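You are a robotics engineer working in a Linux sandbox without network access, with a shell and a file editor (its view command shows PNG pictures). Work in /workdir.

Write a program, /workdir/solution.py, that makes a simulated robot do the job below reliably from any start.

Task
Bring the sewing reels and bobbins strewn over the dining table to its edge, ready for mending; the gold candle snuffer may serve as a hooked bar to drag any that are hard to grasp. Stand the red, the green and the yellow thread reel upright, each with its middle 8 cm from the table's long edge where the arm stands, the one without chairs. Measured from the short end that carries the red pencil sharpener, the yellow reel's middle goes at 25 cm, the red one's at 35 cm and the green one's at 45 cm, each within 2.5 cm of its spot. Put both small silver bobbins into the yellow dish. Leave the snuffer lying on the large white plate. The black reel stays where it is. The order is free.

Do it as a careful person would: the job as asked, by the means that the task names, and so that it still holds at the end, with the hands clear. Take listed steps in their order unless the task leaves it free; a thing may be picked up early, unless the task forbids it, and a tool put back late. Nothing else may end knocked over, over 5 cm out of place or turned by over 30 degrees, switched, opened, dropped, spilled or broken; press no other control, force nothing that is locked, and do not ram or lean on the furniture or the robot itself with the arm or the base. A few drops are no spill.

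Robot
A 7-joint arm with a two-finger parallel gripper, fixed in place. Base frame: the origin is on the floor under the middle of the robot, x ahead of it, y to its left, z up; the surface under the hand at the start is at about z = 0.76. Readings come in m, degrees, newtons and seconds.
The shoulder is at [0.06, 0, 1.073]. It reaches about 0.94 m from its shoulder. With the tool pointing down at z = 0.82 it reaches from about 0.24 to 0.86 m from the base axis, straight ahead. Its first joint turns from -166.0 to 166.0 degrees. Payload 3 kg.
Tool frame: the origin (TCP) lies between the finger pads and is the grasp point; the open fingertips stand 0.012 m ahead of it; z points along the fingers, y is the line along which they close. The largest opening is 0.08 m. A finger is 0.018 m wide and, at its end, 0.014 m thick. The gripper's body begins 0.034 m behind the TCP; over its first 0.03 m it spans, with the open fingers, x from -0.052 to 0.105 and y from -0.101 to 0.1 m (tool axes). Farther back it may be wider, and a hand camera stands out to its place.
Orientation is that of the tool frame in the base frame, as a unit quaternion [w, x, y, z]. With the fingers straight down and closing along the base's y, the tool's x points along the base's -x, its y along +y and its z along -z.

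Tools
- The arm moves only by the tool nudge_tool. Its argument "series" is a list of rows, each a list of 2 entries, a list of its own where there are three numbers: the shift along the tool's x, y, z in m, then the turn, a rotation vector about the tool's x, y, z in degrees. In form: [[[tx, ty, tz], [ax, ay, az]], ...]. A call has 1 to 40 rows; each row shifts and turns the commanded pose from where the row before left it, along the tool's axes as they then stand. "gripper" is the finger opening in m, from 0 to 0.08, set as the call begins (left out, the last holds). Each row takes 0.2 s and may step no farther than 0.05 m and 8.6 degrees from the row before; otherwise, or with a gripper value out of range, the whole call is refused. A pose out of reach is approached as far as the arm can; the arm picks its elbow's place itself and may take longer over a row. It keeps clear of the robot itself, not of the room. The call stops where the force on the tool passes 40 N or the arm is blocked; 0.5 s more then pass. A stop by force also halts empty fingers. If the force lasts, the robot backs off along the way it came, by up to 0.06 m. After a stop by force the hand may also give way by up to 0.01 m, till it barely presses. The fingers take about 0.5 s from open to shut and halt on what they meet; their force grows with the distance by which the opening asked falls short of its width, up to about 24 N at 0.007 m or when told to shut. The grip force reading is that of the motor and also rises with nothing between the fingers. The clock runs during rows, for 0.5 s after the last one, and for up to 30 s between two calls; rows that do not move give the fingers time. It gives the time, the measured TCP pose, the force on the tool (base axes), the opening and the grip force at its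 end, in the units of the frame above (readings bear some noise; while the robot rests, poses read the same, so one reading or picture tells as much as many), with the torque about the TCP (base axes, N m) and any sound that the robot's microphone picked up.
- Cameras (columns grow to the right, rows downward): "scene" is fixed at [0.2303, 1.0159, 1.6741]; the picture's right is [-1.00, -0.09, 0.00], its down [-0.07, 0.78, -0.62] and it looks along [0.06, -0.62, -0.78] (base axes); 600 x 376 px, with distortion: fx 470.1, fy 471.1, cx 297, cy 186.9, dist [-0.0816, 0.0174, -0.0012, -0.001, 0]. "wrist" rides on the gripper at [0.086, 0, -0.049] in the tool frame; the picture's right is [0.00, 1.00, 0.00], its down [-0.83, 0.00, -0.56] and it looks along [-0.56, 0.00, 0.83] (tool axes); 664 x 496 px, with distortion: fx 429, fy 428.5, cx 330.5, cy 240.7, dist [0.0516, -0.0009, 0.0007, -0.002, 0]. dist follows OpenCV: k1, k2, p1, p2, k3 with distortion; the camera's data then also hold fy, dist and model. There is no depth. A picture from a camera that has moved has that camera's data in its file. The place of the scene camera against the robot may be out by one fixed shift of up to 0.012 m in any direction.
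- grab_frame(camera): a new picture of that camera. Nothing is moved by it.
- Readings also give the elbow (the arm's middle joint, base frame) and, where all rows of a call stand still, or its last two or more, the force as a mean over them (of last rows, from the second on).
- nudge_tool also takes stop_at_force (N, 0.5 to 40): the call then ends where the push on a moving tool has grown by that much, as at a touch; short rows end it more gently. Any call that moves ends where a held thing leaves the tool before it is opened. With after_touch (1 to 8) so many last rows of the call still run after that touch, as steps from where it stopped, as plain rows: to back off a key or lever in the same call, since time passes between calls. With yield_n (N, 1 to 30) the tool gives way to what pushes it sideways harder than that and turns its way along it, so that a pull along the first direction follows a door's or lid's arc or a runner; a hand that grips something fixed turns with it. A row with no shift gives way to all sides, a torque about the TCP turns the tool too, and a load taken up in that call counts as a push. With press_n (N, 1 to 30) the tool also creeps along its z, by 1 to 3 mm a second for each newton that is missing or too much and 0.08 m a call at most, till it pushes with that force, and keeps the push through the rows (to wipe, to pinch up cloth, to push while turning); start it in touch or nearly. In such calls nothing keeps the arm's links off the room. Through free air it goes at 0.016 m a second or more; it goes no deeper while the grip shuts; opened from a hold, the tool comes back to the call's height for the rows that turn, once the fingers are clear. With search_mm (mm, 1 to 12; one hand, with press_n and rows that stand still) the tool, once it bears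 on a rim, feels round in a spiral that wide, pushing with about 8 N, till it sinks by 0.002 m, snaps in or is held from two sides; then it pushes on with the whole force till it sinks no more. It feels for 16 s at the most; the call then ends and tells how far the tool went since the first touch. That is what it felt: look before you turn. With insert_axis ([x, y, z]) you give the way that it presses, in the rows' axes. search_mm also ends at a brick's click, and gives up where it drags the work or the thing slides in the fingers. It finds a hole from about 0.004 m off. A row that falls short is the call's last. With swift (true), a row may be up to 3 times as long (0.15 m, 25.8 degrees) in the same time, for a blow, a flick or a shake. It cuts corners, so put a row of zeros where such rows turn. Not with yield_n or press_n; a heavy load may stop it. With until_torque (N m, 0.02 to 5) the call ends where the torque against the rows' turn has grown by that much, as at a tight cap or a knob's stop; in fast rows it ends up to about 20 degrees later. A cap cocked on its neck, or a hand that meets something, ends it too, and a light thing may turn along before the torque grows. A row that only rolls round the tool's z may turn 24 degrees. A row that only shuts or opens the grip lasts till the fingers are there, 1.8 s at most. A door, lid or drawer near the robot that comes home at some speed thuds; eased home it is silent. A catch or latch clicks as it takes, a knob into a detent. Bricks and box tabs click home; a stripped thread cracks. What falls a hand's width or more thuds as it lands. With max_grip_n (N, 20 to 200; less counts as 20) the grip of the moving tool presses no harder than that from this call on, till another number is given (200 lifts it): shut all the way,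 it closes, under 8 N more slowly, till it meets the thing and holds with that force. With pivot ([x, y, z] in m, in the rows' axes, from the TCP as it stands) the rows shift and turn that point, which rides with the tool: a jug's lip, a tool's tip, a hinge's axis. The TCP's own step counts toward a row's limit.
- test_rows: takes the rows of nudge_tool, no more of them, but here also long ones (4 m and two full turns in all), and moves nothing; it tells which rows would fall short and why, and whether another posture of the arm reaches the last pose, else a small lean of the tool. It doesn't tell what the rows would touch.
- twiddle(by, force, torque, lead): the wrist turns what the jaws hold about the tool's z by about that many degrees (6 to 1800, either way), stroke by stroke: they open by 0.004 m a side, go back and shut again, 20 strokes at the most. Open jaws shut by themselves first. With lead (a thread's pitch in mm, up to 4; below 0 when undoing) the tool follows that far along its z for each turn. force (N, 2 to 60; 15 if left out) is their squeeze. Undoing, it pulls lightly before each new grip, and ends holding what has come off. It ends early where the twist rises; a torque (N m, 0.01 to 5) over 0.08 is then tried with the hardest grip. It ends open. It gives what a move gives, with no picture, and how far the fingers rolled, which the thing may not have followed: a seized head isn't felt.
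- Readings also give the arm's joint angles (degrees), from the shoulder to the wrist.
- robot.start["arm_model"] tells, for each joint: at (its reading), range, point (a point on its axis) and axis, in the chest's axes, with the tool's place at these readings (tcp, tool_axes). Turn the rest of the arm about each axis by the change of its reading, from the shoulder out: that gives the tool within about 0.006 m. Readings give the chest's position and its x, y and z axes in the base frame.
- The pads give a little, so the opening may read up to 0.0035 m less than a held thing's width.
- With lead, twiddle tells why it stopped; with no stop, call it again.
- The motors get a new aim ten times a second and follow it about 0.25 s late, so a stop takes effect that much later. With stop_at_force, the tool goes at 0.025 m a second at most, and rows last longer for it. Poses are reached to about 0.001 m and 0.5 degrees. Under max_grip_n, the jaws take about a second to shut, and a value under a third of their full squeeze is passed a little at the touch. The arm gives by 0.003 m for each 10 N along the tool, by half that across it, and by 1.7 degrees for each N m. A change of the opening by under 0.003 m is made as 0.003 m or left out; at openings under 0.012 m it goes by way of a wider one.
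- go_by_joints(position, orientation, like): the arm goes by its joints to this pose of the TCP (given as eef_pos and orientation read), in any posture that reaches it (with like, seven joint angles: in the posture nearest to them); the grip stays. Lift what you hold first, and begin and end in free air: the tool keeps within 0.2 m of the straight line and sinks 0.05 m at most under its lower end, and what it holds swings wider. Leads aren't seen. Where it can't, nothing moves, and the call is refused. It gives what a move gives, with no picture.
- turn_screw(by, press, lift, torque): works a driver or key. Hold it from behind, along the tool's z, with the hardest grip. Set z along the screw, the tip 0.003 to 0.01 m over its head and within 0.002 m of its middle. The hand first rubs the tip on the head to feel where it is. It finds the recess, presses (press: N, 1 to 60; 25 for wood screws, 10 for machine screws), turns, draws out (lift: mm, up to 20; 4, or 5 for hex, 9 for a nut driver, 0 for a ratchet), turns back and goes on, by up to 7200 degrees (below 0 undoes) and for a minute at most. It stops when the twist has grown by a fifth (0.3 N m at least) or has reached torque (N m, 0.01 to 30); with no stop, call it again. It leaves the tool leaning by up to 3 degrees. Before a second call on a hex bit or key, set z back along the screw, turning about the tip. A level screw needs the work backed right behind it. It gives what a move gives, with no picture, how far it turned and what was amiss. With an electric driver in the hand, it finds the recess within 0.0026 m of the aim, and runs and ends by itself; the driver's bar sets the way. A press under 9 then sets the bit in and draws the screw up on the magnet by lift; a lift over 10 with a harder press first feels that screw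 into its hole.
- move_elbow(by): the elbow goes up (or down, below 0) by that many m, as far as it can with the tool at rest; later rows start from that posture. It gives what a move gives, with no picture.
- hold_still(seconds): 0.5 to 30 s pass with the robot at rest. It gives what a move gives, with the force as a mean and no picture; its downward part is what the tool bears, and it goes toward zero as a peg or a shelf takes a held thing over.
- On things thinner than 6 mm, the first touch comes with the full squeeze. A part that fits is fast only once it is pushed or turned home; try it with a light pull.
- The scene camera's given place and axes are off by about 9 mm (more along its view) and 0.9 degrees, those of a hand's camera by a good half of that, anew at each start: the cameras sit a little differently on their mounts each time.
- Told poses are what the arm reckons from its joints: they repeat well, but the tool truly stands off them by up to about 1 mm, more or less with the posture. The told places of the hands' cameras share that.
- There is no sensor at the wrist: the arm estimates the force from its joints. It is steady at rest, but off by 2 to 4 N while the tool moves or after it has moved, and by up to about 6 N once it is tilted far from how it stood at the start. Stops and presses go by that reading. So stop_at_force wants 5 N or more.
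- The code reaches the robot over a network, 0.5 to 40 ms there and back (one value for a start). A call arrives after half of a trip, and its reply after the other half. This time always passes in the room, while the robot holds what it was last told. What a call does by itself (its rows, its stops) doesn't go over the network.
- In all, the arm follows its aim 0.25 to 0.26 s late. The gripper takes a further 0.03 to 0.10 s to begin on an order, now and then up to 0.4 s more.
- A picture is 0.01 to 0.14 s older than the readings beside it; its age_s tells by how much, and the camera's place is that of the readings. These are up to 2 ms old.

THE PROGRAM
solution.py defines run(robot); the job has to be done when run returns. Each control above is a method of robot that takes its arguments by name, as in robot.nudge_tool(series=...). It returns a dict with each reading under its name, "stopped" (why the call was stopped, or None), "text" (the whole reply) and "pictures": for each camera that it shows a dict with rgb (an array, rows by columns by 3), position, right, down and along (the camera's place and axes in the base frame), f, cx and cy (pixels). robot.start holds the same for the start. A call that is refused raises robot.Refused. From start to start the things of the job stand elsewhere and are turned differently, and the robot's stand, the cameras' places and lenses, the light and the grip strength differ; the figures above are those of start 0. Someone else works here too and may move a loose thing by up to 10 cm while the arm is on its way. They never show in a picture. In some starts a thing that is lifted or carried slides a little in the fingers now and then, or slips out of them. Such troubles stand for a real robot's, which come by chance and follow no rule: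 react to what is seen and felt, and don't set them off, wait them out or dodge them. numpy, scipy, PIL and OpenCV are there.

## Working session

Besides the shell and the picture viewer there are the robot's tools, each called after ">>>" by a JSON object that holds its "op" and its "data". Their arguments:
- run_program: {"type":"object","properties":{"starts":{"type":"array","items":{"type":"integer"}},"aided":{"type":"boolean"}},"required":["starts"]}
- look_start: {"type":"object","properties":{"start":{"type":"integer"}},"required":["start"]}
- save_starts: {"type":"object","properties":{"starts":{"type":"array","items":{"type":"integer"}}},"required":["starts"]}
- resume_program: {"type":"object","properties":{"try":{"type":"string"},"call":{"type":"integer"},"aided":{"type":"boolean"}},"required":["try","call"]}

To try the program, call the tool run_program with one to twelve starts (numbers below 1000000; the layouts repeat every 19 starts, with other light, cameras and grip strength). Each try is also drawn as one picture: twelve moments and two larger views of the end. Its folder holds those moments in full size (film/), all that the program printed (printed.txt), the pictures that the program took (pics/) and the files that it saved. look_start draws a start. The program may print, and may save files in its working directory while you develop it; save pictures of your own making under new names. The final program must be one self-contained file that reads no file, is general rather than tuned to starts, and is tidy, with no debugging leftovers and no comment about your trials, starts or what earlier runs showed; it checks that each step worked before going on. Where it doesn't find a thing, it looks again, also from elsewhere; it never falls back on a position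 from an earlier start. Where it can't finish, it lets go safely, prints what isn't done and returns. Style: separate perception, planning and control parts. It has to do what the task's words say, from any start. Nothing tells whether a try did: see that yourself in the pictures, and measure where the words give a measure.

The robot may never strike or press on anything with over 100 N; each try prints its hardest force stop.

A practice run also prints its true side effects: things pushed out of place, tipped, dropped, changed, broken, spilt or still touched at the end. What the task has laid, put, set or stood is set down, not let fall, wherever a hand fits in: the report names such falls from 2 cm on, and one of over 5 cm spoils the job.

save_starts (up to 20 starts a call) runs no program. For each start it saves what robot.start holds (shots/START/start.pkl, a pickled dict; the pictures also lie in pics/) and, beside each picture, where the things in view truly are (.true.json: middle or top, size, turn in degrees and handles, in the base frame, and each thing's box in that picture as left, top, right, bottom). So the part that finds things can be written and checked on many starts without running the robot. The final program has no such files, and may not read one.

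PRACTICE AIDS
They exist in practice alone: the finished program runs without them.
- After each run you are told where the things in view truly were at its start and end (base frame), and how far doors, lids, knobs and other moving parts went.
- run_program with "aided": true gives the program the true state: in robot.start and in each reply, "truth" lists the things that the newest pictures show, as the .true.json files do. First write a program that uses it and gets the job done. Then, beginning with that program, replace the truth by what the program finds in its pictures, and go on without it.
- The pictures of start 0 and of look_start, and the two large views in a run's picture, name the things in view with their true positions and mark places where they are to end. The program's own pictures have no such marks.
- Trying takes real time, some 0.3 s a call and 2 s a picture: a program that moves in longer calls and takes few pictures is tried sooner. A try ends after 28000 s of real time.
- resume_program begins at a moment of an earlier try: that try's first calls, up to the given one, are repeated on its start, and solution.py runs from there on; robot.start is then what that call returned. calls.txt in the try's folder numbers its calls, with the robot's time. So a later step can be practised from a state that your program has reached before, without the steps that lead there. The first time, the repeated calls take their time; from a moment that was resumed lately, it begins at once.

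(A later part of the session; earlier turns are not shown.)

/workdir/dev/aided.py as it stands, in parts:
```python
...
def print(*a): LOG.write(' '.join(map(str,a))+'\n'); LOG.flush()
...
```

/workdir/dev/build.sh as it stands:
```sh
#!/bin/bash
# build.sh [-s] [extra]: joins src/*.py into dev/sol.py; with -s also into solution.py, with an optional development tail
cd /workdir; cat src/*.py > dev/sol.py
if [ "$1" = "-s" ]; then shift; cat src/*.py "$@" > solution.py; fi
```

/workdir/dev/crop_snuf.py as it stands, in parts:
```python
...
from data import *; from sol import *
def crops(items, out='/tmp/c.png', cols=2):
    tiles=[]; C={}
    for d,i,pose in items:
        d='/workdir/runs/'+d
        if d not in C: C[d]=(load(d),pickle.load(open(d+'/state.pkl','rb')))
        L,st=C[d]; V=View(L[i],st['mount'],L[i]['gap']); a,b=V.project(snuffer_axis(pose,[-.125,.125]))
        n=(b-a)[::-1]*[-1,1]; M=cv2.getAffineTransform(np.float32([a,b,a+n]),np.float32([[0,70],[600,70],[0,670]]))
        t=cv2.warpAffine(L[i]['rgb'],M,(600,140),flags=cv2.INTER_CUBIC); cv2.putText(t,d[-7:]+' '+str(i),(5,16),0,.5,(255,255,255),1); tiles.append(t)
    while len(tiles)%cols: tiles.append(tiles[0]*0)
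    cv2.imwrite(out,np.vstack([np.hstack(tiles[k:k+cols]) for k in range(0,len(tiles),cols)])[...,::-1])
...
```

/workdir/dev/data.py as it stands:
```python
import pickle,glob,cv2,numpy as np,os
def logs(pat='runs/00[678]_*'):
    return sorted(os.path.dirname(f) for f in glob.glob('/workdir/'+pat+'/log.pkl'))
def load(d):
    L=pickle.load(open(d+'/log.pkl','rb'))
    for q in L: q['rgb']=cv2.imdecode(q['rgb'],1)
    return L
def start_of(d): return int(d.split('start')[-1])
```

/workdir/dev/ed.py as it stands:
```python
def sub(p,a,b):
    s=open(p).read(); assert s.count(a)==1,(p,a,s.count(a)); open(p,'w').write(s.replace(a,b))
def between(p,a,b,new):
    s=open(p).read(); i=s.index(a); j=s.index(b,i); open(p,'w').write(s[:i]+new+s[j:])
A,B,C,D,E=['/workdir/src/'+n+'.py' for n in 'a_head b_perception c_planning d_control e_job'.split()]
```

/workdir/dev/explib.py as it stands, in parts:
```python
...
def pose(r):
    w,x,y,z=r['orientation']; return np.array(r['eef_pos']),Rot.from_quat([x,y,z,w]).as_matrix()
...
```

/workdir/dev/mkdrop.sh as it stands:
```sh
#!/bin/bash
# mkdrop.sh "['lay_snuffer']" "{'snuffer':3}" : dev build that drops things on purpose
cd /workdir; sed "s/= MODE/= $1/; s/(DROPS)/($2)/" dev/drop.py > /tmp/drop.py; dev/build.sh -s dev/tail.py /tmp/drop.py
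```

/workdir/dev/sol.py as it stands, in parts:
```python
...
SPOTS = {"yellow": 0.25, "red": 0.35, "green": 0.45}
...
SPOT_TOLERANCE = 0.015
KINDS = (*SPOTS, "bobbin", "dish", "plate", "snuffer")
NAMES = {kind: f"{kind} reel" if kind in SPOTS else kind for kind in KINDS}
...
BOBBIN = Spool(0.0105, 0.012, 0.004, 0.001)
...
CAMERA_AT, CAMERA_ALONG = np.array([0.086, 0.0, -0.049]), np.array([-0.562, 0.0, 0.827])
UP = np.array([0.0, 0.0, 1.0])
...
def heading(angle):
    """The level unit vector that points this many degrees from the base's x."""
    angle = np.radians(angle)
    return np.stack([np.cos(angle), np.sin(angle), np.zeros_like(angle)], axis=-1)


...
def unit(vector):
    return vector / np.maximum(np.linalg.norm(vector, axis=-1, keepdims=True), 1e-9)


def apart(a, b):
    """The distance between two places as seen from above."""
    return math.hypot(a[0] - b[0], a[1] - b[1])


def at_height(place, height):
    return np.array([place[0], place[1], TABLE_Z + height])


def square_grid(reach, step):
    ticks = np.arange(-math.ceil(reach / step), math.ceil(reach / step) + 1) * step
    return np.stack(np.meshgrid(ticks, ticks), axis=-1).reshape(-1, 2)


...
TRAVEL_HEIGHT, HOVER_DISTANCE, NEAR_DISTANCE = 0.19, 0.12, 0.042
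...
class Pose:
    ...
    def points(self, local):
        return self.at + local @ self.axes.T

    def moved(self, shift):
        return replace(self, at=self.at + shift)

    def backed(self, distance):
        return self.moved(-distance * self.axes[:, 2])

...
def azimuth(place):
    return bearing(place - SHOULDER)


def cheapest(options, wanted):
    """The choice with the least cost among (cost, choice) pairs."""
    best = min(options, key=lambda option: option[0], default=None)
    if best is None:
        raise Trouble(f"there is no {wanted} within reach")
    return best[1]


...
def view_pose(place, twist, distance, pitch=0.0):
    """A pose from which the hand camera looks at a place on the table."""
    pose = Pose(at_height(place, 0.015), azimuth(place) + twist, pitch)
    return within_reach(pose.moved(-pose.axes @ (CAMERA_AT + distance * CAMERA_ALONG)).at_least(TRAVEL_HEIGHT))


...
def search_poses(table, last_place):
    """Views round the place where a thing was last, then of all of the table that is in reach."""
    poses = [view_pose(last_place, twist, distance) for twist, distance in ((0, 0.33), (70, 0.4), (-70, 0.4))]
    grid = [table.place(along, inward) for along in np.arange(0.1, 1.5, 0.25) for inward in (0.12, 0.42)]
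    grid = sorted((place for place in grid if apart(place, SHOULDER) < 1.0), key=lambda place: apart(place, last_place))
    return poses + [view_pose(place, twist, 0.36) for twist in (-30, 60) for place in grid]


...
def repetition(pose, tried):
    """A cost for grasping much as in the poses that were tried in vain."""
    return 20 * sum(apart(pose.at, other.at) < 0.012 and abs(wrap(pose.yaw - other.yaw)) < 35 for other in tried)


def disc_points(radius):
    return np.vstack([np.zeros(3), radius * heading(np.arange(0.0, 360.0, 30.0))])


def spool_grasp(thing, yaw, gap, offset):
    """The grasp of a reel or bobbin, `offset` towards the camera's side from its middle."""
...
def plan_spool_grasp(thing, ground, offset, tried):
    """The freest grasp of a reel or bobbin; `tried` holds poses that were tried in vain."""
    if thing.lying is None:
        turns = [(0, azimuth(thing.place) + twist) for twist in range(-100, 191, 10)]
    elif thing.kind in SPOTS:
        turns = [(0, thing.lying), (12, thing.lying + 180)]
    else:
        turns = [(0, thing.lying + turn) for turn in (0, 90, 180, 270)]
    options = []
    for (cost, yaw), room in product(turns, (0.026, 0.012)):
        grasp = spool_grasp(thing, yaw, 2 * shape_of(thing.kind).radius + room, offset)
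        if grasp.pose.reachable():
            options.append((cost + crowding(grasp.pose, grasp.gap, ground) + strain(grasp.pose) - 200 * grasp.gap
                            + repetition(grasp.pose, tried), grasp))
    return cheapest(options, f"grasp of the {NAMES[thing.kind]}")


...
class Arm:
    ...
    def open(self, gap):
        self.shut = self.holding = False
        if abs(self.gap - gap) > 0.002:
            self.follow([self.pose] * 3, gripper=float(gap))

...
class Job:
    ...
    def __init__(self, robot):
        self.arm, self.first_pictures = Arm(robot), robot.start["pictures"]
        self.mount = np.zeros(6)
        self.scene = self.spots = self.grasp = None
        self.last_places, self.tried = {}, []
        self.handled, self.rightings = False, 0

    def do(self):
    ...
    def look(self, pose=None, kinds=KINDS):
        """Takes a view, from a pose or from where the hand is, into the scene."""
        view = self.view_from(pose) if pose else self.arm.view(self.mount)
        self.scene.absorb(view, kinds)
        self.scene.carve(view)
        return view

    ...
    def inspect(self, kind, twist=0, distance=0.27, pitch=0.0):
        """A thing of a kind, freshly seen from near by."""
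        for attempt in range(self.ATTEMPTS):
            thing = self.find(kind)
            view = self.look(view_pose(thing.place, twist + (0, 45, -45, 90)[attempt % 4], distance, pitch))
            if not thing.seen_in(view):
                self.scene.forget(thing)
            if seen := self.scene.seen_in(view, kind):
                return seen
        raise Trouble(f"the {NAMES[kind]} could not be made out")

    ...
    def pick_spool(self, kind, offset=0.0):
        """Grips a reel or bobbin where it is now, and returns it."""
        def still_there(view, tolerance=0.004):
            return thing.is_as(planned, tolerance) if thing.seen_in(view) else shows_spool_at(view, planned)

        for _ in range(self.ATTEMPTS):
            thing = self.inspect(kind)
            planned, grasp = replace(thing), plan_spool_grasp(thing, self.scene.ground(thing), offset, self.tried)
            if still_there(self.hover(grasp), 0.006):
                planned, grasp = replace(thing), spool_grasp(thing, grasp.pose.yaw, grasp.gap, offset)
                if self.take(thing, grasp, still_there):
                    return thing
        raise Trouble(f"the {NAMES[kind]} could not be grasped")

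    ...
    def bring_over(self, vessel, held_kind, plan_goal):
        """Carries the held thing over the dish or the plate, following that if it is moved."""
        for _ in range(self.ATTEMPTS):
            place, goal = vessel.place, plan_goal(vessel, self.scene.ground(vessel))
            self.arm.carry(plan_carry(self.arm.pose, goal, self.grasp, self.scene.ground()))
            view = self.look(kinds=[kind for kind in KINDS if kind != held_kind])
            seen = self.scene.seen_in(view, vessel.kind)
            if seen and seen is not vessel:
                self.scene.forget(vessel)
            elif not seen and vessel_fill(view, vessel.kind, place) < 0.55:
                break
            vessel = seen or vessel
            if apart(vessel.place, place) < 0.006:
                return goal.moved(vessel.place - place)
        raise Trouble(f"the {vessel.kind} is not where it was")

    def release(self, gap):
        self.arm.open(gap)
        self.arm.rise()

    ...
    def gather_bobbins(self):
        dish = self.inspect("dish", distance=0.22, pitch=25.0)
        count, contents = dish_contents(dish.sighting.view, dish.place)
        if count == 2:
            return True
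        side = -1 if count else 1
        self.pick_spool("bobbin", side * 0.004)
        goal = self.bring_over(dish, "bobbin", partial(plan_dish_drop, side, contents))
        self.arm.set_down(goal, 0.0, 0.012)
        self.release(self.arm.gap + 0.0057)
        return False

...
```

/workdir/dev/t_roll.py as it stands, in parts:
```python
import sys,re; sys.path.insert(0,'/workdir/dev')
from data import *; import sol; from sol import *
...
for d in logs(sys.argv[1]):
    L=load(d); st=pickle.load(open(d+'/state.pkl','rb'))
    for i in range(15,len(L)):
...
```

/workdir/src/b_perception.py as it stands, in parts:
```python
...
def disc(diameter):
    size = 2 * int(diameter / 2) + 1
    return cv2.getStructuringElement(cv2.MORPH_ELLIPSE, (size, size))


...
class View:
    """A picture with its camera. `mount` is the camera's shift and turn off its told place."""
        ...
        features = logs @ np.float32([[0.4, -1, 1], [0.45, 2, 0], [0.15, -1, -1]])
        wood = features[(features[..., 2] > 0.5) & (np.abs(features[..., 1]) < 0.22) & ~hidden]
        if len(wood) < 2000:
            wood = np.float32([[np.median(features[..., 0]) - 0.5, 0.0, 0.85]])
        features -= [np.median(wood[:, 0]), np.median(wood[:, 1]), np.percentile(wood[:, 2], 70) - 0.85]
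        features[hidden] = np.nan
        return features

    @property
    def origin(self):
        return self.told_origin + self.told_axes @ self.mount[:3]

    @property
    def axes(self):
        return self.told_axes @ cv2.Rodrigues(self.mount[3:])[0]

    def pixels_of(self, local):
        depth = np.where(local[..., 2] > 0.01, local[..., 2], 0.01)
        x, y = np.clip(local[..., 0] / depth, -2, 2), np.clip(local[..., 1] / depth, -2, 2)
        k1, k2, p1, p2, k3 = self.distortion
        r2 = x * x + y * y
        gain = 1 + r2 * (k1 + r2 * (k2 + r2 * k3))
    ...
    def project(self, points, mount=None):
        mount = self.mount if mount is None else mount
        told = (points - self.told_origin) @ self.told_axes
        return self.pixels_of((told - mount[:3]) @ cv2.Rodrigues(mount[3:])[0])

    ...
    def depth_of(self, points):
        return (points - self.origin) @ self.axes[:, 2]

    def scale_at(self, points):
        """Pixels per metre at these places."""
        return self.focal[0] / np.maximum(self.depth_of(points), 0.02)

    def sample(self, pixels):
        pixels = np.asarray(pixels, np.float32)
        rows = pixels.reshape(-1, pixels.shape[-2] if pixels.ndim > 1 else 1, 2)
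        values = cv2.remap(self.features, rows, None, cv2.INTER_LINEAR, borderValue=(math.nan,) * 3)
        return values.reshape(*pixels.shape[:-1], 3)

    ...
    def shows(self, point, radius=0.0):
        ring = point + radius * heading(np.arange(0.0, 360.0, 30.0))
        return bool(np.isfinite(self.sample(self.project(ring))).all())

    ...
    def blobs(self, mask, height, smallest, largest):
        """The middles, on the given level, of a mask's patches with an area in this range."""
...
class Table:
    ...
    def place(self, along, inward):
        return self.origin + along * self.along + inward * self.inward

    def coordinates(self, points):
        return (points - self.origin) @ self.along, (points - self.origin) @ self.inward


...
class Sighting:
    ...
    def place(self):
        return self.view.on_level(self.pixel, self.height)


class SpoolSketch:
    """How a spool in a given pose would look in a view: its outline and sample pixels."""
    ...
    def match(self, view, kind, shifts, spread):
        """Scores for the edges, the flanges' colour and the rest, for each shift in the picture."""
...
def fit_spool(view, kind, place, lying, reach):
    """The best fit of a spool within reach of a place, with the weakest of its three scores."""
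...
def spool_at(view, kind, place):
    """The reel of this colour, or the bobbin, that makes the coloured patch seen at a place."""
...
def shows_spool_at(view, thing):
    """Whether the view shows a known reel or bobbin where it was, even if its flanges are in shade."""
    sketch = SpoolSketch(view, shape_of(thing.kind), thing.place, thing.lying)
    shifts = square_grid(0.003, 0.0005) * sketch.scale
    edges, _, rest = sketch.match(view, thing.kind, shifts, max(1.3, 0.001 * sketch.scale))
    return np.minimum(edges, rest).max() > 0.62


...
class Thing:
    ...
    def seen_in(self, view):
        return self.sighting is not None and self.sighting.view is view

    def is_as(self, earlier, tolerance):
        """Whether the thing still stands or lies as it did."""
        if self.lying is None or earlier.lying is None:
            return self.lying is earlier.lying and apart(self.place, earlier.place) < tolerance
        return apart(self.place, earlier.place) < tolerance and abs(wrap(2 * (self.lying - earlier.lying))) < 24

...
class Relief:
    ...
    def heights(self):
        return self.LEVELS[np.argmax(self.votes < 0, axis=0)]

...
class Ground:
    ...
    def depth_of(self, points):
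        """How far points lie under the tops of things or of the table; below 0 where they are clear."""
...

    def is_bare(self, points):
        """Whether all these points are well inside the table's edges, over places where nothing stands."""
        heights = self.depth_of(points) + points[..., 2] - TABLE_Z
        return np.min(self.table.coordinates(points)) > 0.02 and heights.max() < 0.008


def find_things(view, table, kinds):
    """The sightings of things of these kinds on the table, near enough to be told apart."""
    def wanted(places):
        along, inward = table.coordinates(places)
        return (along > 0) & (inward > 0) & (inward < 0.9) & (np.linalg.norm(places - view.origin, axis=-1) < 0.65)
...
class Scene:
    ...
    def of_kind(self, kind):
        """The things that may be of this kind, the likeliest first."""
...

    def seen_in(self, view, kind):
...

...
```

```bash
cd /workdir && grep "DROP\|TROUBLE\|dish_contents" runs/018_start11/dbg.txt | cut -c1-110; awk '$1>60' runs/018_start11/dbg.txt | grep " pic " | grep -n bobbin | cut -c1-150 | tail -12; cat > /tmp/b.py <<'EOF'
import sys; sys.path.insert(0,'/workdir/dev')
from data import *; from sol import *
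np.set_printoptions(suppress=True,precision=2)
d='/workdir/runs/018_start11'; L=load(d); st=pickle.load(open(d+'/state.pkl','rb')); tiles=[]
P=at_height((0.397,0.383),0.006)
for i in range(len(L)-1,25,-1):
    V=View(L[i],st['mount'],L[i]['gap'])
    if not V.shows(P,.03) or np.linalg.norm(V.origin-P)>.43: continue
    c=V.project(P); r=0.04*V.scale_at(P)
    M=np.array([[100/r,0,100-c[0]*100/r],[0,100/r,100-c[1]*100/r]])
    f,w=fit_spool(V,'bobbin',P,None,.004); sk=SpoolSketch(V,BOBBIN,f.place,None)
    warmth = np.clip(np.nan_to_num(V.features[..., 2], nan=0.8) * 200, 0, 255).astype(np.uint8)
    cooler = cv2.medianBlur(warmth, 151).astype(int) - warmth > 40
    mask = cv2.morphologyEx(V.mask("silver") * cooler, cv2.MORPH_CLOSE, disc(3))
    print(i,L[i]['tag'][-25:],'%.2f'%f.score,np.ravel(sk.match(V,'bobbin',np.zeros((1,2)),1.3)),'blob',any(apart(b,P)<.02 for b in V.blobs(mask,.008,.00008,.0011)),'at',bool(spool_at(V,'bobbin',P)),V.sample(V.project(P+.006*UP)))
    t=cv2.warpAffine(L[i]['rgb'],M,(200,200),flags=cv2.INTER_CUBIC); cv2.putText(t,str(i),(5,20),0,.6,(255,255,255),1)
    tiles.append(np.vstack([t,np.dstack([cv2.warpAffine(mask*255,M,(200,200))]*3)]))
    if len(tiles)==12: break
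while len(tiles)<12: tiles.append(tiles[0]*0)
cv2.imwrite('/tmp/c.png',np.vstack([np.hstack(tiles[:6]),np.hstack(tiles[6:])])[...,::-1])
EOF
python3 /tmp/b.py
```

```text
  55.7    dish_contents 0 [0. 0. 0.] 0.0s
  69.0 DROP bobbin [0.408 0.428 0.829]
  71.0 TROUBLE it slipped out of the fingers [0.4038, 0.3824, 0.8279] [47.3, 19.5, 0.7, 134.4, -0.5, 26.3, 0.8
  78.6    dish_contents 0 [0. 0. 0.] 0.0s
  93.7 DROP bobbin [0.591 0.077 0.829]
  97.2 TROUBLE it slipped out of the fingers [0.5615, 0.1163, 0.8281] [6.1, 19.6, 6.4, 134.3, -4.9, 26.2, 0.0]
 105.0    dish_contents 0 [0. 0. 0.] 0.0s
 119.0 DROP bobbin [0.405 0.381 0.829]
 121.1 TROUBLE it slipped out of the fingers [0.4017, 0.3506, 0.828] [47.7, 16.6, -1.8, 139.3, 1.7, 24.0, -6.2
 128.3    dish_contents 0 [0. 0. 0.] 0.0s
 154.3    dish_contents 1 [0.005 0.006 0.   ] 0.0s
 411.1 TROUBLE the bobbin could not be grasped [0.3949, 0.3856, 0.8968] [48.3, 9.7, 0.7, 135.1, -0.4, 35.3, -7
 418.3    dish_contents 1 [0.005 0.005 0.   ] 0.0s
54: 277.3 pic 68 inspect dish[0.394 0.33 ]/2.5(0.99) bobbin[0.398 0.383]/1.9(0.96)
59: 297.3 pic 73 find dish[0.397 0.33 ]/2.5(0.99) green[0.506 0.263]/2.5(0.84) red[0.577 0.169]/2.5(0.88) bobbin[0.397 0.383]/1.0(0.97)
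63: 312.6 pic 77 find dish[0.396 0.329]/2.5(0.99) green[0.505 0.263]/2.5(0.84) red[0.578 0.167]/2.5(0.87) bobbin[0.397 0.383]/1.0(0.97)
64: 314.6 pic 78 inspect dish[0.394 0.33 ]/2.5(0.99) bobbin[0.398 0.383]/1.9(0.95)
69: 334.6 pic 83 find dish[0.396 0.329]/2.5(0.99) green[0.506 0.263]/2.5(0.82) red[0.578 0.169]/2.5(0.87) bobbin[0.397 0.383]/1.0(0.96)
73: 350.0 pic 87 find dish[0.396 0.329]/2.5(0.99) green[0.506 0.263]/2.5(0.83) red[0.578 0.169]/2.5(0.88) bobbin[0.397 0.383]/1.0(0.97)
74: 351.9 pic 88 inspect dish[0.394 0.33 ]/2.5(0.99) bobbin[0.398 0.383]/1.9(0.95)
79: 371.5 pic 93 find dish[0.396 0.329]/2.5(0.99) green[0.505 0.264]/2.5(0.84) red[0.578 0.169]/2.5(0.87) bobbin[0.397 0.383]/1.0(0.97)
83: 384.8 pic 97 find dish[0.397 0.329]/2.5(0.99) green[0.506 0.263]/2.5(0.84) red[0.578 0.168]/2.5(0.88) bobbin[0.398 0.383]/1.0(0.97)
87: 400.1 pic 101 find dish[0.397 0.33 ]/2.5(0.99) green[0.506 0.263]/2.5(0.83) red[0.578 0.169]/2.5(0.88) bobbin[0.397 0.383]/1.0(0.97)
88: 402.0 pic 102 inspect dish[0.396 0.329]/2.5(0.99) bobbin[0.398 0.383]/1.9(0.95)
95: 429.0 pic 109 find dish[0.397 0.329]/2.5(0.99) green[0.506 0.262]/2.5(0.84) red[0.578 0.169]/2.5(0.88) bobbin[0.398 0.383]/1.0(0.97)
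110 t/look/view_from/_limited 0.65 [0.65 0.7  0.59] blob True at False [0.1  0.02 0.13]
109 d/look/view_from/_limited 0.97 [0.94 1.   1.  ] blob True at True [0.23 0.04 0.19]
108 d/look/view_from/_limited 0.63 [0.66 0.62 0.56] blob True at False [0.32 0.15 0.38]
107 d/look/view_from/_limited 0.66 [0.68 0.69 0.59] blob True at False [ 0.08 -0.01  0.15]
106 t/look/view_from/_limited 0.81 [0.81 0.94 0.69] blob True at False [0.33 0.02 0.14]
105 e/look/view_from/_limited 0.71 [0.68 0.87 0.63] blob True at False [0.12 0.04 0.15]
104 _spool/take/look/_limited 0.57 [0.51 0.62 0.59] blob True at False [0.53 0.05 0.24]
103 spool/hover/look/_limited 0.82 [0.8  1.   0.69] blob True at True [0.54 0.03 0.13]
102 t/look/view_from/_limited 0.95 [0.95 1.   0.89] blob True at True [0.28 0.01 0.15]
101 d/look/view_from/_limited 0.97 [0.95 1.   1.  ] blob True at True [0.29 0.01 0.15]
100 d/look/view_from/_limited 0.64 [0.67 0.62 0.56] blob True at False [0.28 0.18 0.42]
99 d/look/view_from/_limited 0.65 [0.65 0.71 0.59] blob True at False [0.09 0.08 0.18]
```

View /tmp/c.png

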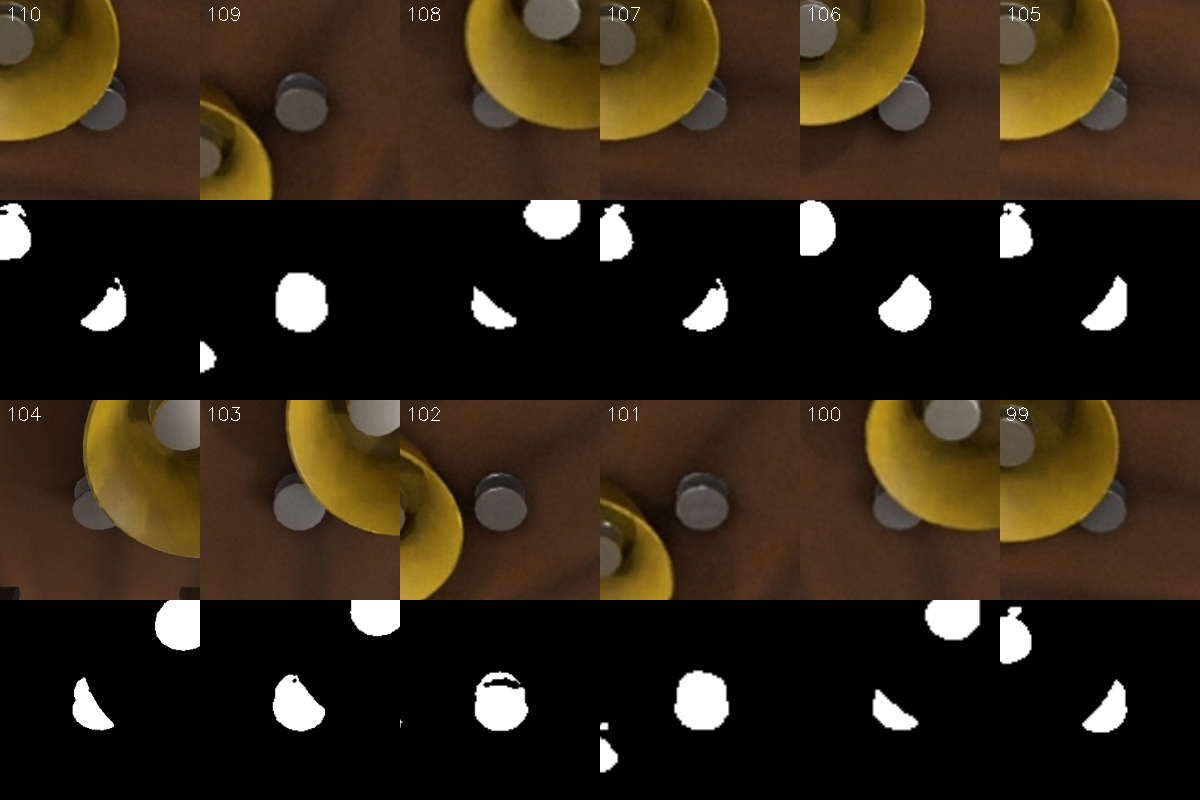

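```bash
cd /workdir && cat > /tmp/e.py <<'EOF'
import sys; sys.path.insert(0,'dev')
from ed import *
sub(C,'''def disc_points(radius):
    return np.vstack([np.zeros(3), radius * heading(np.arange(0.0, 360.0, 30.0))])


''','')
sub(A,'''def square_grid(''','''def disc_points(radius):
    return np.vstack([np.zeros(3), radius * heading(np.arange(0.0, 360.0, 30.0))])


def square_grid(''')
sub(B,'''        return np.min(self.table.coordinates(points)) > 0.02 and heights.max() < 0.008
''','''        return np.min(self.table.coordinates(points)) > 0.02 and heights.max() < 0.008

    def hides(self, place, camera):
        """Whether something stands between a camera and a small thing at this place."""
        top = at_height(place, 0.015) + disc_points(0.009)
        return self.depth_of(top + np.linspace(0.0, 0.1, 21)[:, None, None] * unit(camera - top)).max() > 0
''')
sub(C,'''    @property
    def twist(self):''','''    @property
    def camera(self):
        return self.points(CAMERA_AT)

    @property
    def twist(self):''')
sub(C,'''                            + repetition(grasp.pose, tried), grasp))
    return cheapest(options, f"grasp''','''                            + 3 * ground.hides(thing.place, grasp.pose.backed(NEAR_DISTANCE).camera)
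                            + repetition(grasp.pose, tried), grasp))
    return cheapest(options, f"grasp''')
sub(C,'''    poses = [view_pose(last_place, twist, distance) for twist, distance in ((0, 0.33), (70, 0.4), (-70, 0.4))]
''','''    poses = [view_pose(last_place, twist, 0.38, pitch) for twist, pitch in ((0, 20), (70, 0), (-70, 0), (160, 0))]
''')
sub(E,'''            view = self.look(view_pose(thing.place, twist + (0, 45, -45, 90)[attempt % 4], distance, pitch))
''','''            turns = np.roll([0, 45, -45, 90, -90, 150], -attempt)
            poses = [view_pose(thing.place, twist + turn, distance, pitch) for turn in turns]
            if kind in SPOOLS:
                ground = self.scene.ground(thing)
                poses.sort(key=lambda pose: ground.hides(thing.place, pose.camera))
            view = self.look(poses[0])
''')
sub(A,'''KINDS = (*SPOTS, "bobbin", "dish", "plate", "snuffer")''','''SPOOLS = (*SPOTS, "bobbin")
KINDS = (*SPOOLS, "dish", "plate", "snuffer")''')
sub(E,'''            return thing.is_as(planned, tolerance) if thing.seen_in(view) else shows_spool_at(view, planned)
''','''            if thing.seen_in(view):
                return thing.is_as(planned, tolerance)
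            return shows_spool_at(view, planned) or ground.hides(planned.place, view.origin)
''')
sub(E,'''            planned, grasp = replace(thing), plan_spool_grasp(thing, self.scene.ground(thing), offset, self.tried)
''','''            ground = self.scene.ground(thing)
            planned, grasp = replace(thing), plan_spool_grasp(thing, ground, offset, self.tried)
''')
EOF
python3 /tmp/e.py; dev/mkdrop.sh "['gather_bobbins']" "{'bobbin':3}"
```

```text
(no output)
```

>>> {"op": "run_program", "data": {"starts": [11,7], "aided": true}}

```text
start 11: the program ran to its end; ended at 184 s after 148 calls; force stops 0; side effects: none; picture: runs/019_start11/film.png
truly, at the start (base frame, m): reel of thread middle [0.541, 0.071, 0.78], turned -74.0 degrees; front of the dining table top [0.198, 0.6, 0.76], turned -48.0 degrees; reel of thread middle [0.578, 0.169, 0.78], turned 49.0 degrees; reel of thread middle [0.506, 0.264, 0.78], turned 51.0 degrees; bobbin middle [0.412, 0.455, 0.766], turned -79.0 degrees; sweet dish middle [0.395, 0.33, 0.778], turned -160.0 degrees; bobbin middle [0.682, -0.042, 0.766], turned 115.0 degrees; candle snuffer middle [0.652, 0.496, 0.774], turned 42.0 degrees; side plate middle [0.168, 0.663, 0.77], turned -144.0 degrees; reel of thread middle [0.792, -0.036, 0.78], turned -48.0 degrees
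truly, at the end (base frame, m): reel of thread middle [0.541, 0.071, 0.78], turned -74.0 degrees; front of the dining table top [0.198, 0.6, 0.76], turned -48.0 degrees; reel of thread middle [0.578, 0.169, 0.78], turned 49.0 degrees; reel of thread middle [0.506, 0.264, 0.78], turned 51.0 degrees; bobbin middle [0.393, 0.327, 0.77], turned 43.0 degrees; sweet dish middle [0.381, 0.321, 0.778], turned -157.0 degrees; bobbin middle [0.366, 0.323, 0.774], turned 137.0 degrees; candle snuffer middle [0.652, 0.496, 0.774], turned 42.0 degrees; side plate middle [0.168, 0.663, 0.77], turned -144.0 degrees; long lighter middle [0.589, 0.548, 0.77], turned 42.0 degrees; long lighter button middle [0.576, 0.536, 0.784], slid to -0.0 (shut 0.0, open 0.005); sponge middle [0.681, 0.388, 0.776]; tin of shoe polish middle [0.76, 0.271, 0.768], turned -48.0 degrees; two rand coin middle [0.589, 0.672, 0.765], turned -38.0 degrees; tv remote channel down key middle [0.386, 0.732, 0.779], slid to -0.0 (shut 0.0, open 0.002); two rand coin middle [0.568, 0.695, 0.765], turned -44.0 degrees
truly, parts that move: tv remote three key slides from 0 (shut) to 2 (open) mm: -0 at the start, -0 to -0 on the way, -0 at the end; calculator equals key slides from 0 (shut) to 2 (open) mm: -0 at the start, -0 to -0 on the way, -0 at the end; tv remote two key slides from 0 (shut) to 2 (open) mm: -0 at the start, -0 to -0 on the way, -0 at the end; tv remote one key slides from 0 (shut) to 2 (open) mm: -0 at the start, -0 to -0 on the way, -0 at the end; calculator back key slides from 0 (shut) to 2 (open) mm: -0 at the start, -0 to -0 on the way, -0 at the end; calculator zero key slides from 0 (shut) to 2 (open) mm: -0 at the start, -0 to -0 on the way, -0 at the end; calculator clear key slides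 from 0 (shut) to 2 (open) mm: -0 at the start, -0 to -0 on the way, -0 at the end; tv remote channel down key slides from 0 (shut) to 2 (open) mm: -0 at the start, -0 to -0 on the way, -0 at the end
Done: the reels stand on their spots, the bobbins are in the dish, the snuffer is on the plate.

start 7: the program ran to its end; ended at 191 s after 138 calls; force stops 0; side effects: none; picture: runs/019_start7/film.png
truly, at the start (base frame, m): reel of thread middle [0.609, 0.354, 0.78], turned 140.0 degrees; front of the dining table top [0.183, 0.608, 0.76], turned -44.0 degrees; reel of thread middle [0.444, 0.246, 0.78], turned 32.0 degrees; reel of thread middle [0.402, 0.296, 0.78], turned -156.0 degrees; bobbin middle [0.312, 0.504, 0.766], turned -51.0 degrees; sweet dish middle [0.294, 0.425, 0.778], turned -34.0 degrees; bobbin middle [0.647, 0.253, 0.766], turned 4.0 degrees; candle snuffer middle [0.554, 0.46, 0.774], turned -121.0 degrees; side plate middle [0.16, 0.597, 0.77], turned 2.0 degrees; long lighter middle [0.578, 0.586, 0.77], turned 46.0 degrees; long lighter button middle [0.566, 0.573, 0.784], slid to -0.0 (shut 0.0, open 0.005); tv remote channel down key middle [0.361, 0.754, 0.779], slid to -0.0 (shut 0.0, open 0.002); tv remote middle [0.378, 0.768, 0.768], turned -52.0 degrees; tv remote channel up key middle [0.388, 0.775, 0.779], slid to -0.0 (shut 0.0, open 0.002); calculator equals key middle [0.264, 0.804, 0.776], slid to -0.0 (shut 0.0, open 0.002)
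truly, at the end (base frame, m): reel of thread middle [0.609, 0.354, 0.78], turned 140.0 degrees; front of the dining table top [0.183, 0.608, 0.76], turned -44.0 degrees; reel of thread middle [0.444, 0.246, 0.78], turned 32.0 degrees; reel of thread middle [0.402, 0.296, 0.78], turned -156.0 degrees; bobbin middle [0.298, 0.435, 0.77], turned 127.0 degrees; sweet dish middle [0.293, 0.426, 0.778], turned -33.0 degrees; bobbin middle [0.29, 0.414, 0.77], turned -110.0 degrees; candle snuffer middle [0.554, 0.46, 0.774], turned -121.0 degrees; side plate middle [0.16, 0.597, 0.77], turned 2.0 degrees; long lighter middle [0.578, 0.586, 0.77], turned 46.0 degrees; long lighter button middle [0.566, 0.573, 0.784], slid to -0.0 (shut 0.0, open 0.005); tv remote channel down key middle [0.361, 0.754, 0.779], slid to -0.0 (shut 0.0, open 0.002); tv remote middle [0.378, 0.768, 0.768], turned -52.0 degrees; tv remote channel up key middle [0.388, 0.775, 0.779], slid to -0.0 (shut 0.0, open 0.002); calculator equals key middle [0.264, 0.804, 0.776], slid to -0.0 (shut 0.0, open 0.002); tv remote power key middle [0.419, 0.8, 0.779], slid to -0.0 (shut 0.0, open 0.002)
truly, parts that move: long lighter button slides from 0 (shut) to 5 (open) mm: -0 at the start, -0 to -0 on the way, -0 at the end; tv remote channel down key slides from 0 (shut) to 2 (open) mm: -0 at the start, -0 to -0 on the way, -0 at the end; tv remote channel up key slides from 0 (shut) to 2 (open) mm: -0 at the start, -0 to -0 on the way, -0 at the end; calculator equals key slides from 0 (shut) to 2 (open) mm: -0 at the start, -0 to -0 on the way, -0 at the end; tv remote three key slides from 0 (shut) to 2 (open) mm: -0 at the start, -0 to -0 on the way, -0 at the end; tv remote two key slides from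 0 (shut) to 2 (open) mm: -0 at the start, -0 to -0 on the way, -0 at the end; tv remote one key slides from 0 (shut) to 2 (open) mm: -0 at the start, -0 to -0 on the way, -0 at the end; calculator back key slides from 0 (shut) to 2 (open) mm: -0 at the start, -0 to -0 on the way, -0 at the end
Done: the reels stand on their spots, the bobbins are in the dish, the snuffer is on the plate.
```

```bash
cd /workdir && awk '$1>118' runs/019_start11/dbg.txt | sed 's/green[^)]*)//g; s/red\[[^)]*)//g; s/yellow[^)]*)//g; s/  */ /g' | cut -c1-140 | head -48; grep TRUTH runs/01[89]_*/dbg.txt | grep -o "bobb[^/]*/[0-9]*" | grep -v "/0$" | head
```

```text
 118.4 pic 29 take bobbin[0.354 0.41 ]/2.5(0.93)
 120.8 nudge_tool z0.7764 goal0.7765 gap 0.0472 j3 1.2
 122.2 nudge_tool z0.7765 goal0.7765 gap 0.0191 j3 1.2
 122.2 plan_dish_drop Pose([0.399 0.335 0.796] yaw45 tw0 p0 r0 st0.395) 0.0s
 122.2 plan_carry path6 z0.829 mid[0.381 0.363 0.829] 0.0s
 124.3 DROP bobbin [0.362 0.392 0.829]
 126.3 nudge_tool z0.8284 goal0.8285 gap 0.0 j3 -2.0
 126.3 TRUTH reel[0.541, 0.071, 0.78]@-74/0 reel[0.578, 0.169, 0.78]@49/0 reel[0.506, 0.264, 0.78]@51/0 bobb[0.363, 0.393, 0.766]@-102/180 s
 126.3 TROUBLE it slipped out of the fingers [0.3809, 0.364, 0.8284] [50.8, 16.1, -2.0, 140.2, 1.9, 23.7, -9.5] 0.0 ['run', 'do', 'pursue', 
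 131.2 pic 30 pursue dish[0.395 0.329]/2.5(1.00) snuffer[0.657 0.501]@41/1.9(0.53) bobbin[0.363 0.393]/1.0(0.96)
 133.5 pic 31 inspect dish[0.395 0.329]/2.5(1.00) bobbin[0.363 0.393]/1.9(0.97)
 133.5 dish_contents 0 [0. 0. 0.] 0.0s
 135.5 pic 32 inspect dish[0.395 0.329]/2.5(1.00) bobbin[0.363 0.393]/2.5(0.96)
 135.5 plan_spool_grasp Grasp(Pose([0.364 0.389 0.776] yaw102 tw50 p0 r0 st0.415) gap0.047 s0.000) 0.0s
 140.1 pic 33 hover dish[0.394 0.33 ]/2.5(1.00) bobbin[0.363 0.393]/2.5(0.96)
 141.4 pic 34 take dish[0.394 0.329]/2.5(1.00)
 141.4 shows_spool_at True 0.0s
 144.0 nudge_tool z0.7763 goal0.7765 gap 0.0472 j3 0.6
 145.3 nudge_tool z0.7763 goal0.7765 gap 0.0191 j3 0.6
 145.3 plan_dish_drop Pose([0.4 0.334 0.796] yaw45 tw0 p0 r0 st0.394) 0.0s
 145.3 plan_carry path10 z0.829 mid[0.384 0.359 0.829] 0.0s
 149.0 pic 35 bring_over dish[0.393 0.328]/2.5(0.98)
 151.4 nudge_tool z0.7961 goal0.7965 gap 0.0191 j3 -9.0
 157.9 pic 36 inspect dish[0.395 0.33 ]/2.5(1.00) 
 157.9 dish_contents 1 [0.005 0.006 0. ] 0.0s
 160.2 pic 37 inspect bobbin[0.61 0.045]/1.9(0.96)
 160.2 plan_spool_grasp Grasp(Pose([0.614 0.046 0.776] yaw5 tw0 p0 r0 st0.476) gap0.047 s0.000) 0.0s
 163.9 pic 38 hover bobbin[0.61 0.046]/2.5(0.95)
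 165.2 pic 39 take bobbin[0.61 0.045]/2.5(0.92)
 167.7 nudge_tool z0.7759 goal0.7765 gap 0.0464 j3 -0.1
 169.0 nudge_tool z0.7760 goal0.7765 gap 0.0187 j3 -0.1
 169.0 plan_dish_drop Pose([0.389 0.324 0.796] yaw45 tw0 p0 r0 st0.380) 0.0s
 169.0 plan_carry path16 z0.829 mid[0.494 0.194 0.829] 0.0s
 174.5 pic 40 bring_over dish[0.392 0.328]/2.5(0.87)
 176.7 nudge_tool z0.7959 goal0.7965 gap 0.0187 j3 12.7
 183.7 pic 41 inspect dish[0.382 0.321]/2.5(1.00) 
 183.7 dish_contents 2 [0.004 0.004 0. ] 0.0s
 183.7 table Table(origin=array([ 0.733, -0.191, 0.76 ]), along=array([-0.664, 0.747, 0. ]), inward=array([0.747, 0.664, 0. ])) spots {', 'r
 183.7 end dish[0.382 0.321]/2.5 green[0.506 0.263]/2.5 red[0.577 0.169]/2.5 plate[0.168 0.663]/2.5 snuffer[0.657 0.501]@41/1.9 yellow[0.54 
bobb[0.363, 0.393, 0.766]@-102/180
```

```bash
cd /workdir && cat > /tmp/b.py <<'EOF'
import sys,re,glob; sys.path.insert(0,'/workdir/dev')
from sol import *
for f in sorted(glob.glob('runs/01[089]_*/dbg.txt')):
    last=None; out=[]
    for l in open(f):
        m=re.search(r'pic \d+ (\w+) .*?dish\[([^\]]*)\]/2.5\((.*?)\)',l)
        if m:
            p=np.array(m[2].split(),float)
            if m[1]=='bring_over': r=heading(azimuth(at_height(p,0)))[:2]; out.append('over(%.0f,%.0f|%s)'%(1000*(p-top)@r,1000*np.cross([*r,0],[*(p-top),0])[2],m[3]))
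            last=p
        if 'dish_contents' in l:
            if out and out[-1][0]=='o': r=heading(azimuth(at_height(p,0)))[:2]; out.append('after(%.0f,%.0f)'%(1000*(last-top)@r,1000*np.cross([*r,0],[*(last-top),0])[2]))
            top=last
    print(f[5:16],*out)
EOF
python3 /tmp/b.py; python3 - <<'EOF'
import sys; sys.path.insert(0,'/workdir/dev')
from data import *
L=load('/workdir/runs/019_start11')
cv2.imwrite('/tmp/c.png',cv2.resize(np.hstack([L[i]['rgb'] for i in (36,40,41)]),None,fx=.6,fy=.6,interpolation=cv2.INTER_AREA)[...,::-1])
EOF
```

```text
010_start20 over(-1,2|1.00) after(0,1) over(-2,-0|0.96) after(0,0)
010_start21 over(-1,1|1.00) after(1,2) over(-2,1|0.96) after(-1,0)
010_start22 over(-1,0|1.00) after(-1,0) over(0,0|0.97) after(0,0)
010_start23 over(-2,0|1.00) after(-1,1) over(0,0|0.97) after(1,1)
010_start24 over(-2,1|1.00) after(1,0) over(-0,2|0.97) after(0,1)
010_start25 over(-2,1|1.00) after(1,1) over(-1,1|0.95) after(0,0)
010_start26 over(-4,0|0.99) after(0,0) over(-2,2|0.97) after(-2,2)
010_start27 over(-1,-0|1.00) after(-1,-1) over(-2,-1|1.00) after(-1,-0)
018_start11 over(-1,-0|0.98) after(1,-1)
018_start18 over(-3,1|0.96) after(1,1) over(0,0|0.98) after(-1,1)
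018_start4/ over(-1,2|0.98) after(-0,1) over(1,-1|0.96) after(-1,-1)
019_start11 over(-2,1|0.98) after(1,1) over(-4,1|0.87) after(-16,3)
019_start7/ over(-2,1|0.98) after(0,0) over(-0,1|0.97) after(-0,1)
```

View /tmp/c.png

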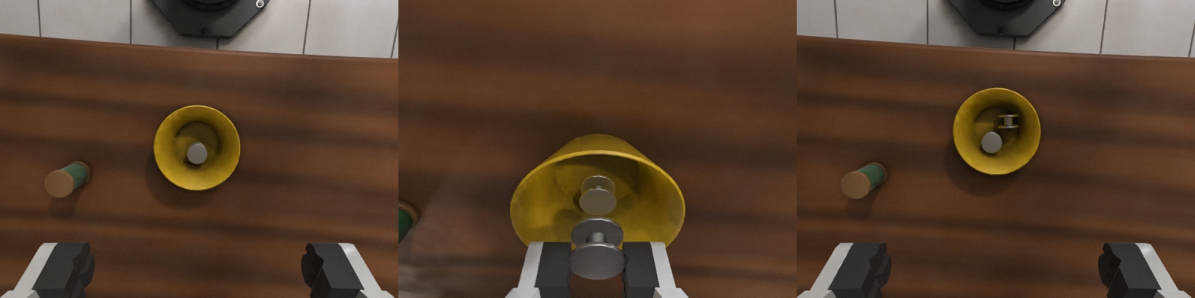

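```bash
cd /workdir && cat > /tmp/e.py <<'EOF'
import sys; sys.path.insert(0,'dev')
from ed import *
sub(E,"                return goal.moved(vessel.place - place)\n","                return goal.moved((vessel.place - place) / 3)\n")
sub(E,"        self.handled, self.rightings = False, 0\n","        self.handled, self.bobbins_put, self.rightings = False, 0, 0\n")
sub(E,'''        if count == 2:
            return True
''','''        # Two bobbins that lie on their sides or on each other show no more metal than one.
        if count == 2 or (count and self.bobbins_put >= 2 and not self.scene.of_kind("bobbin")):
            return True
''')
sub(E,'''        self.release(self.arm.gap + 0.0057)
''','''        self.bobbins_put += 1
        self.release(self.arm.gap + 0.0057)
''')
EOF
python3 /tmp/e.py; dev/build.sh -s dev/tail.py
```

```text
(no output)
```

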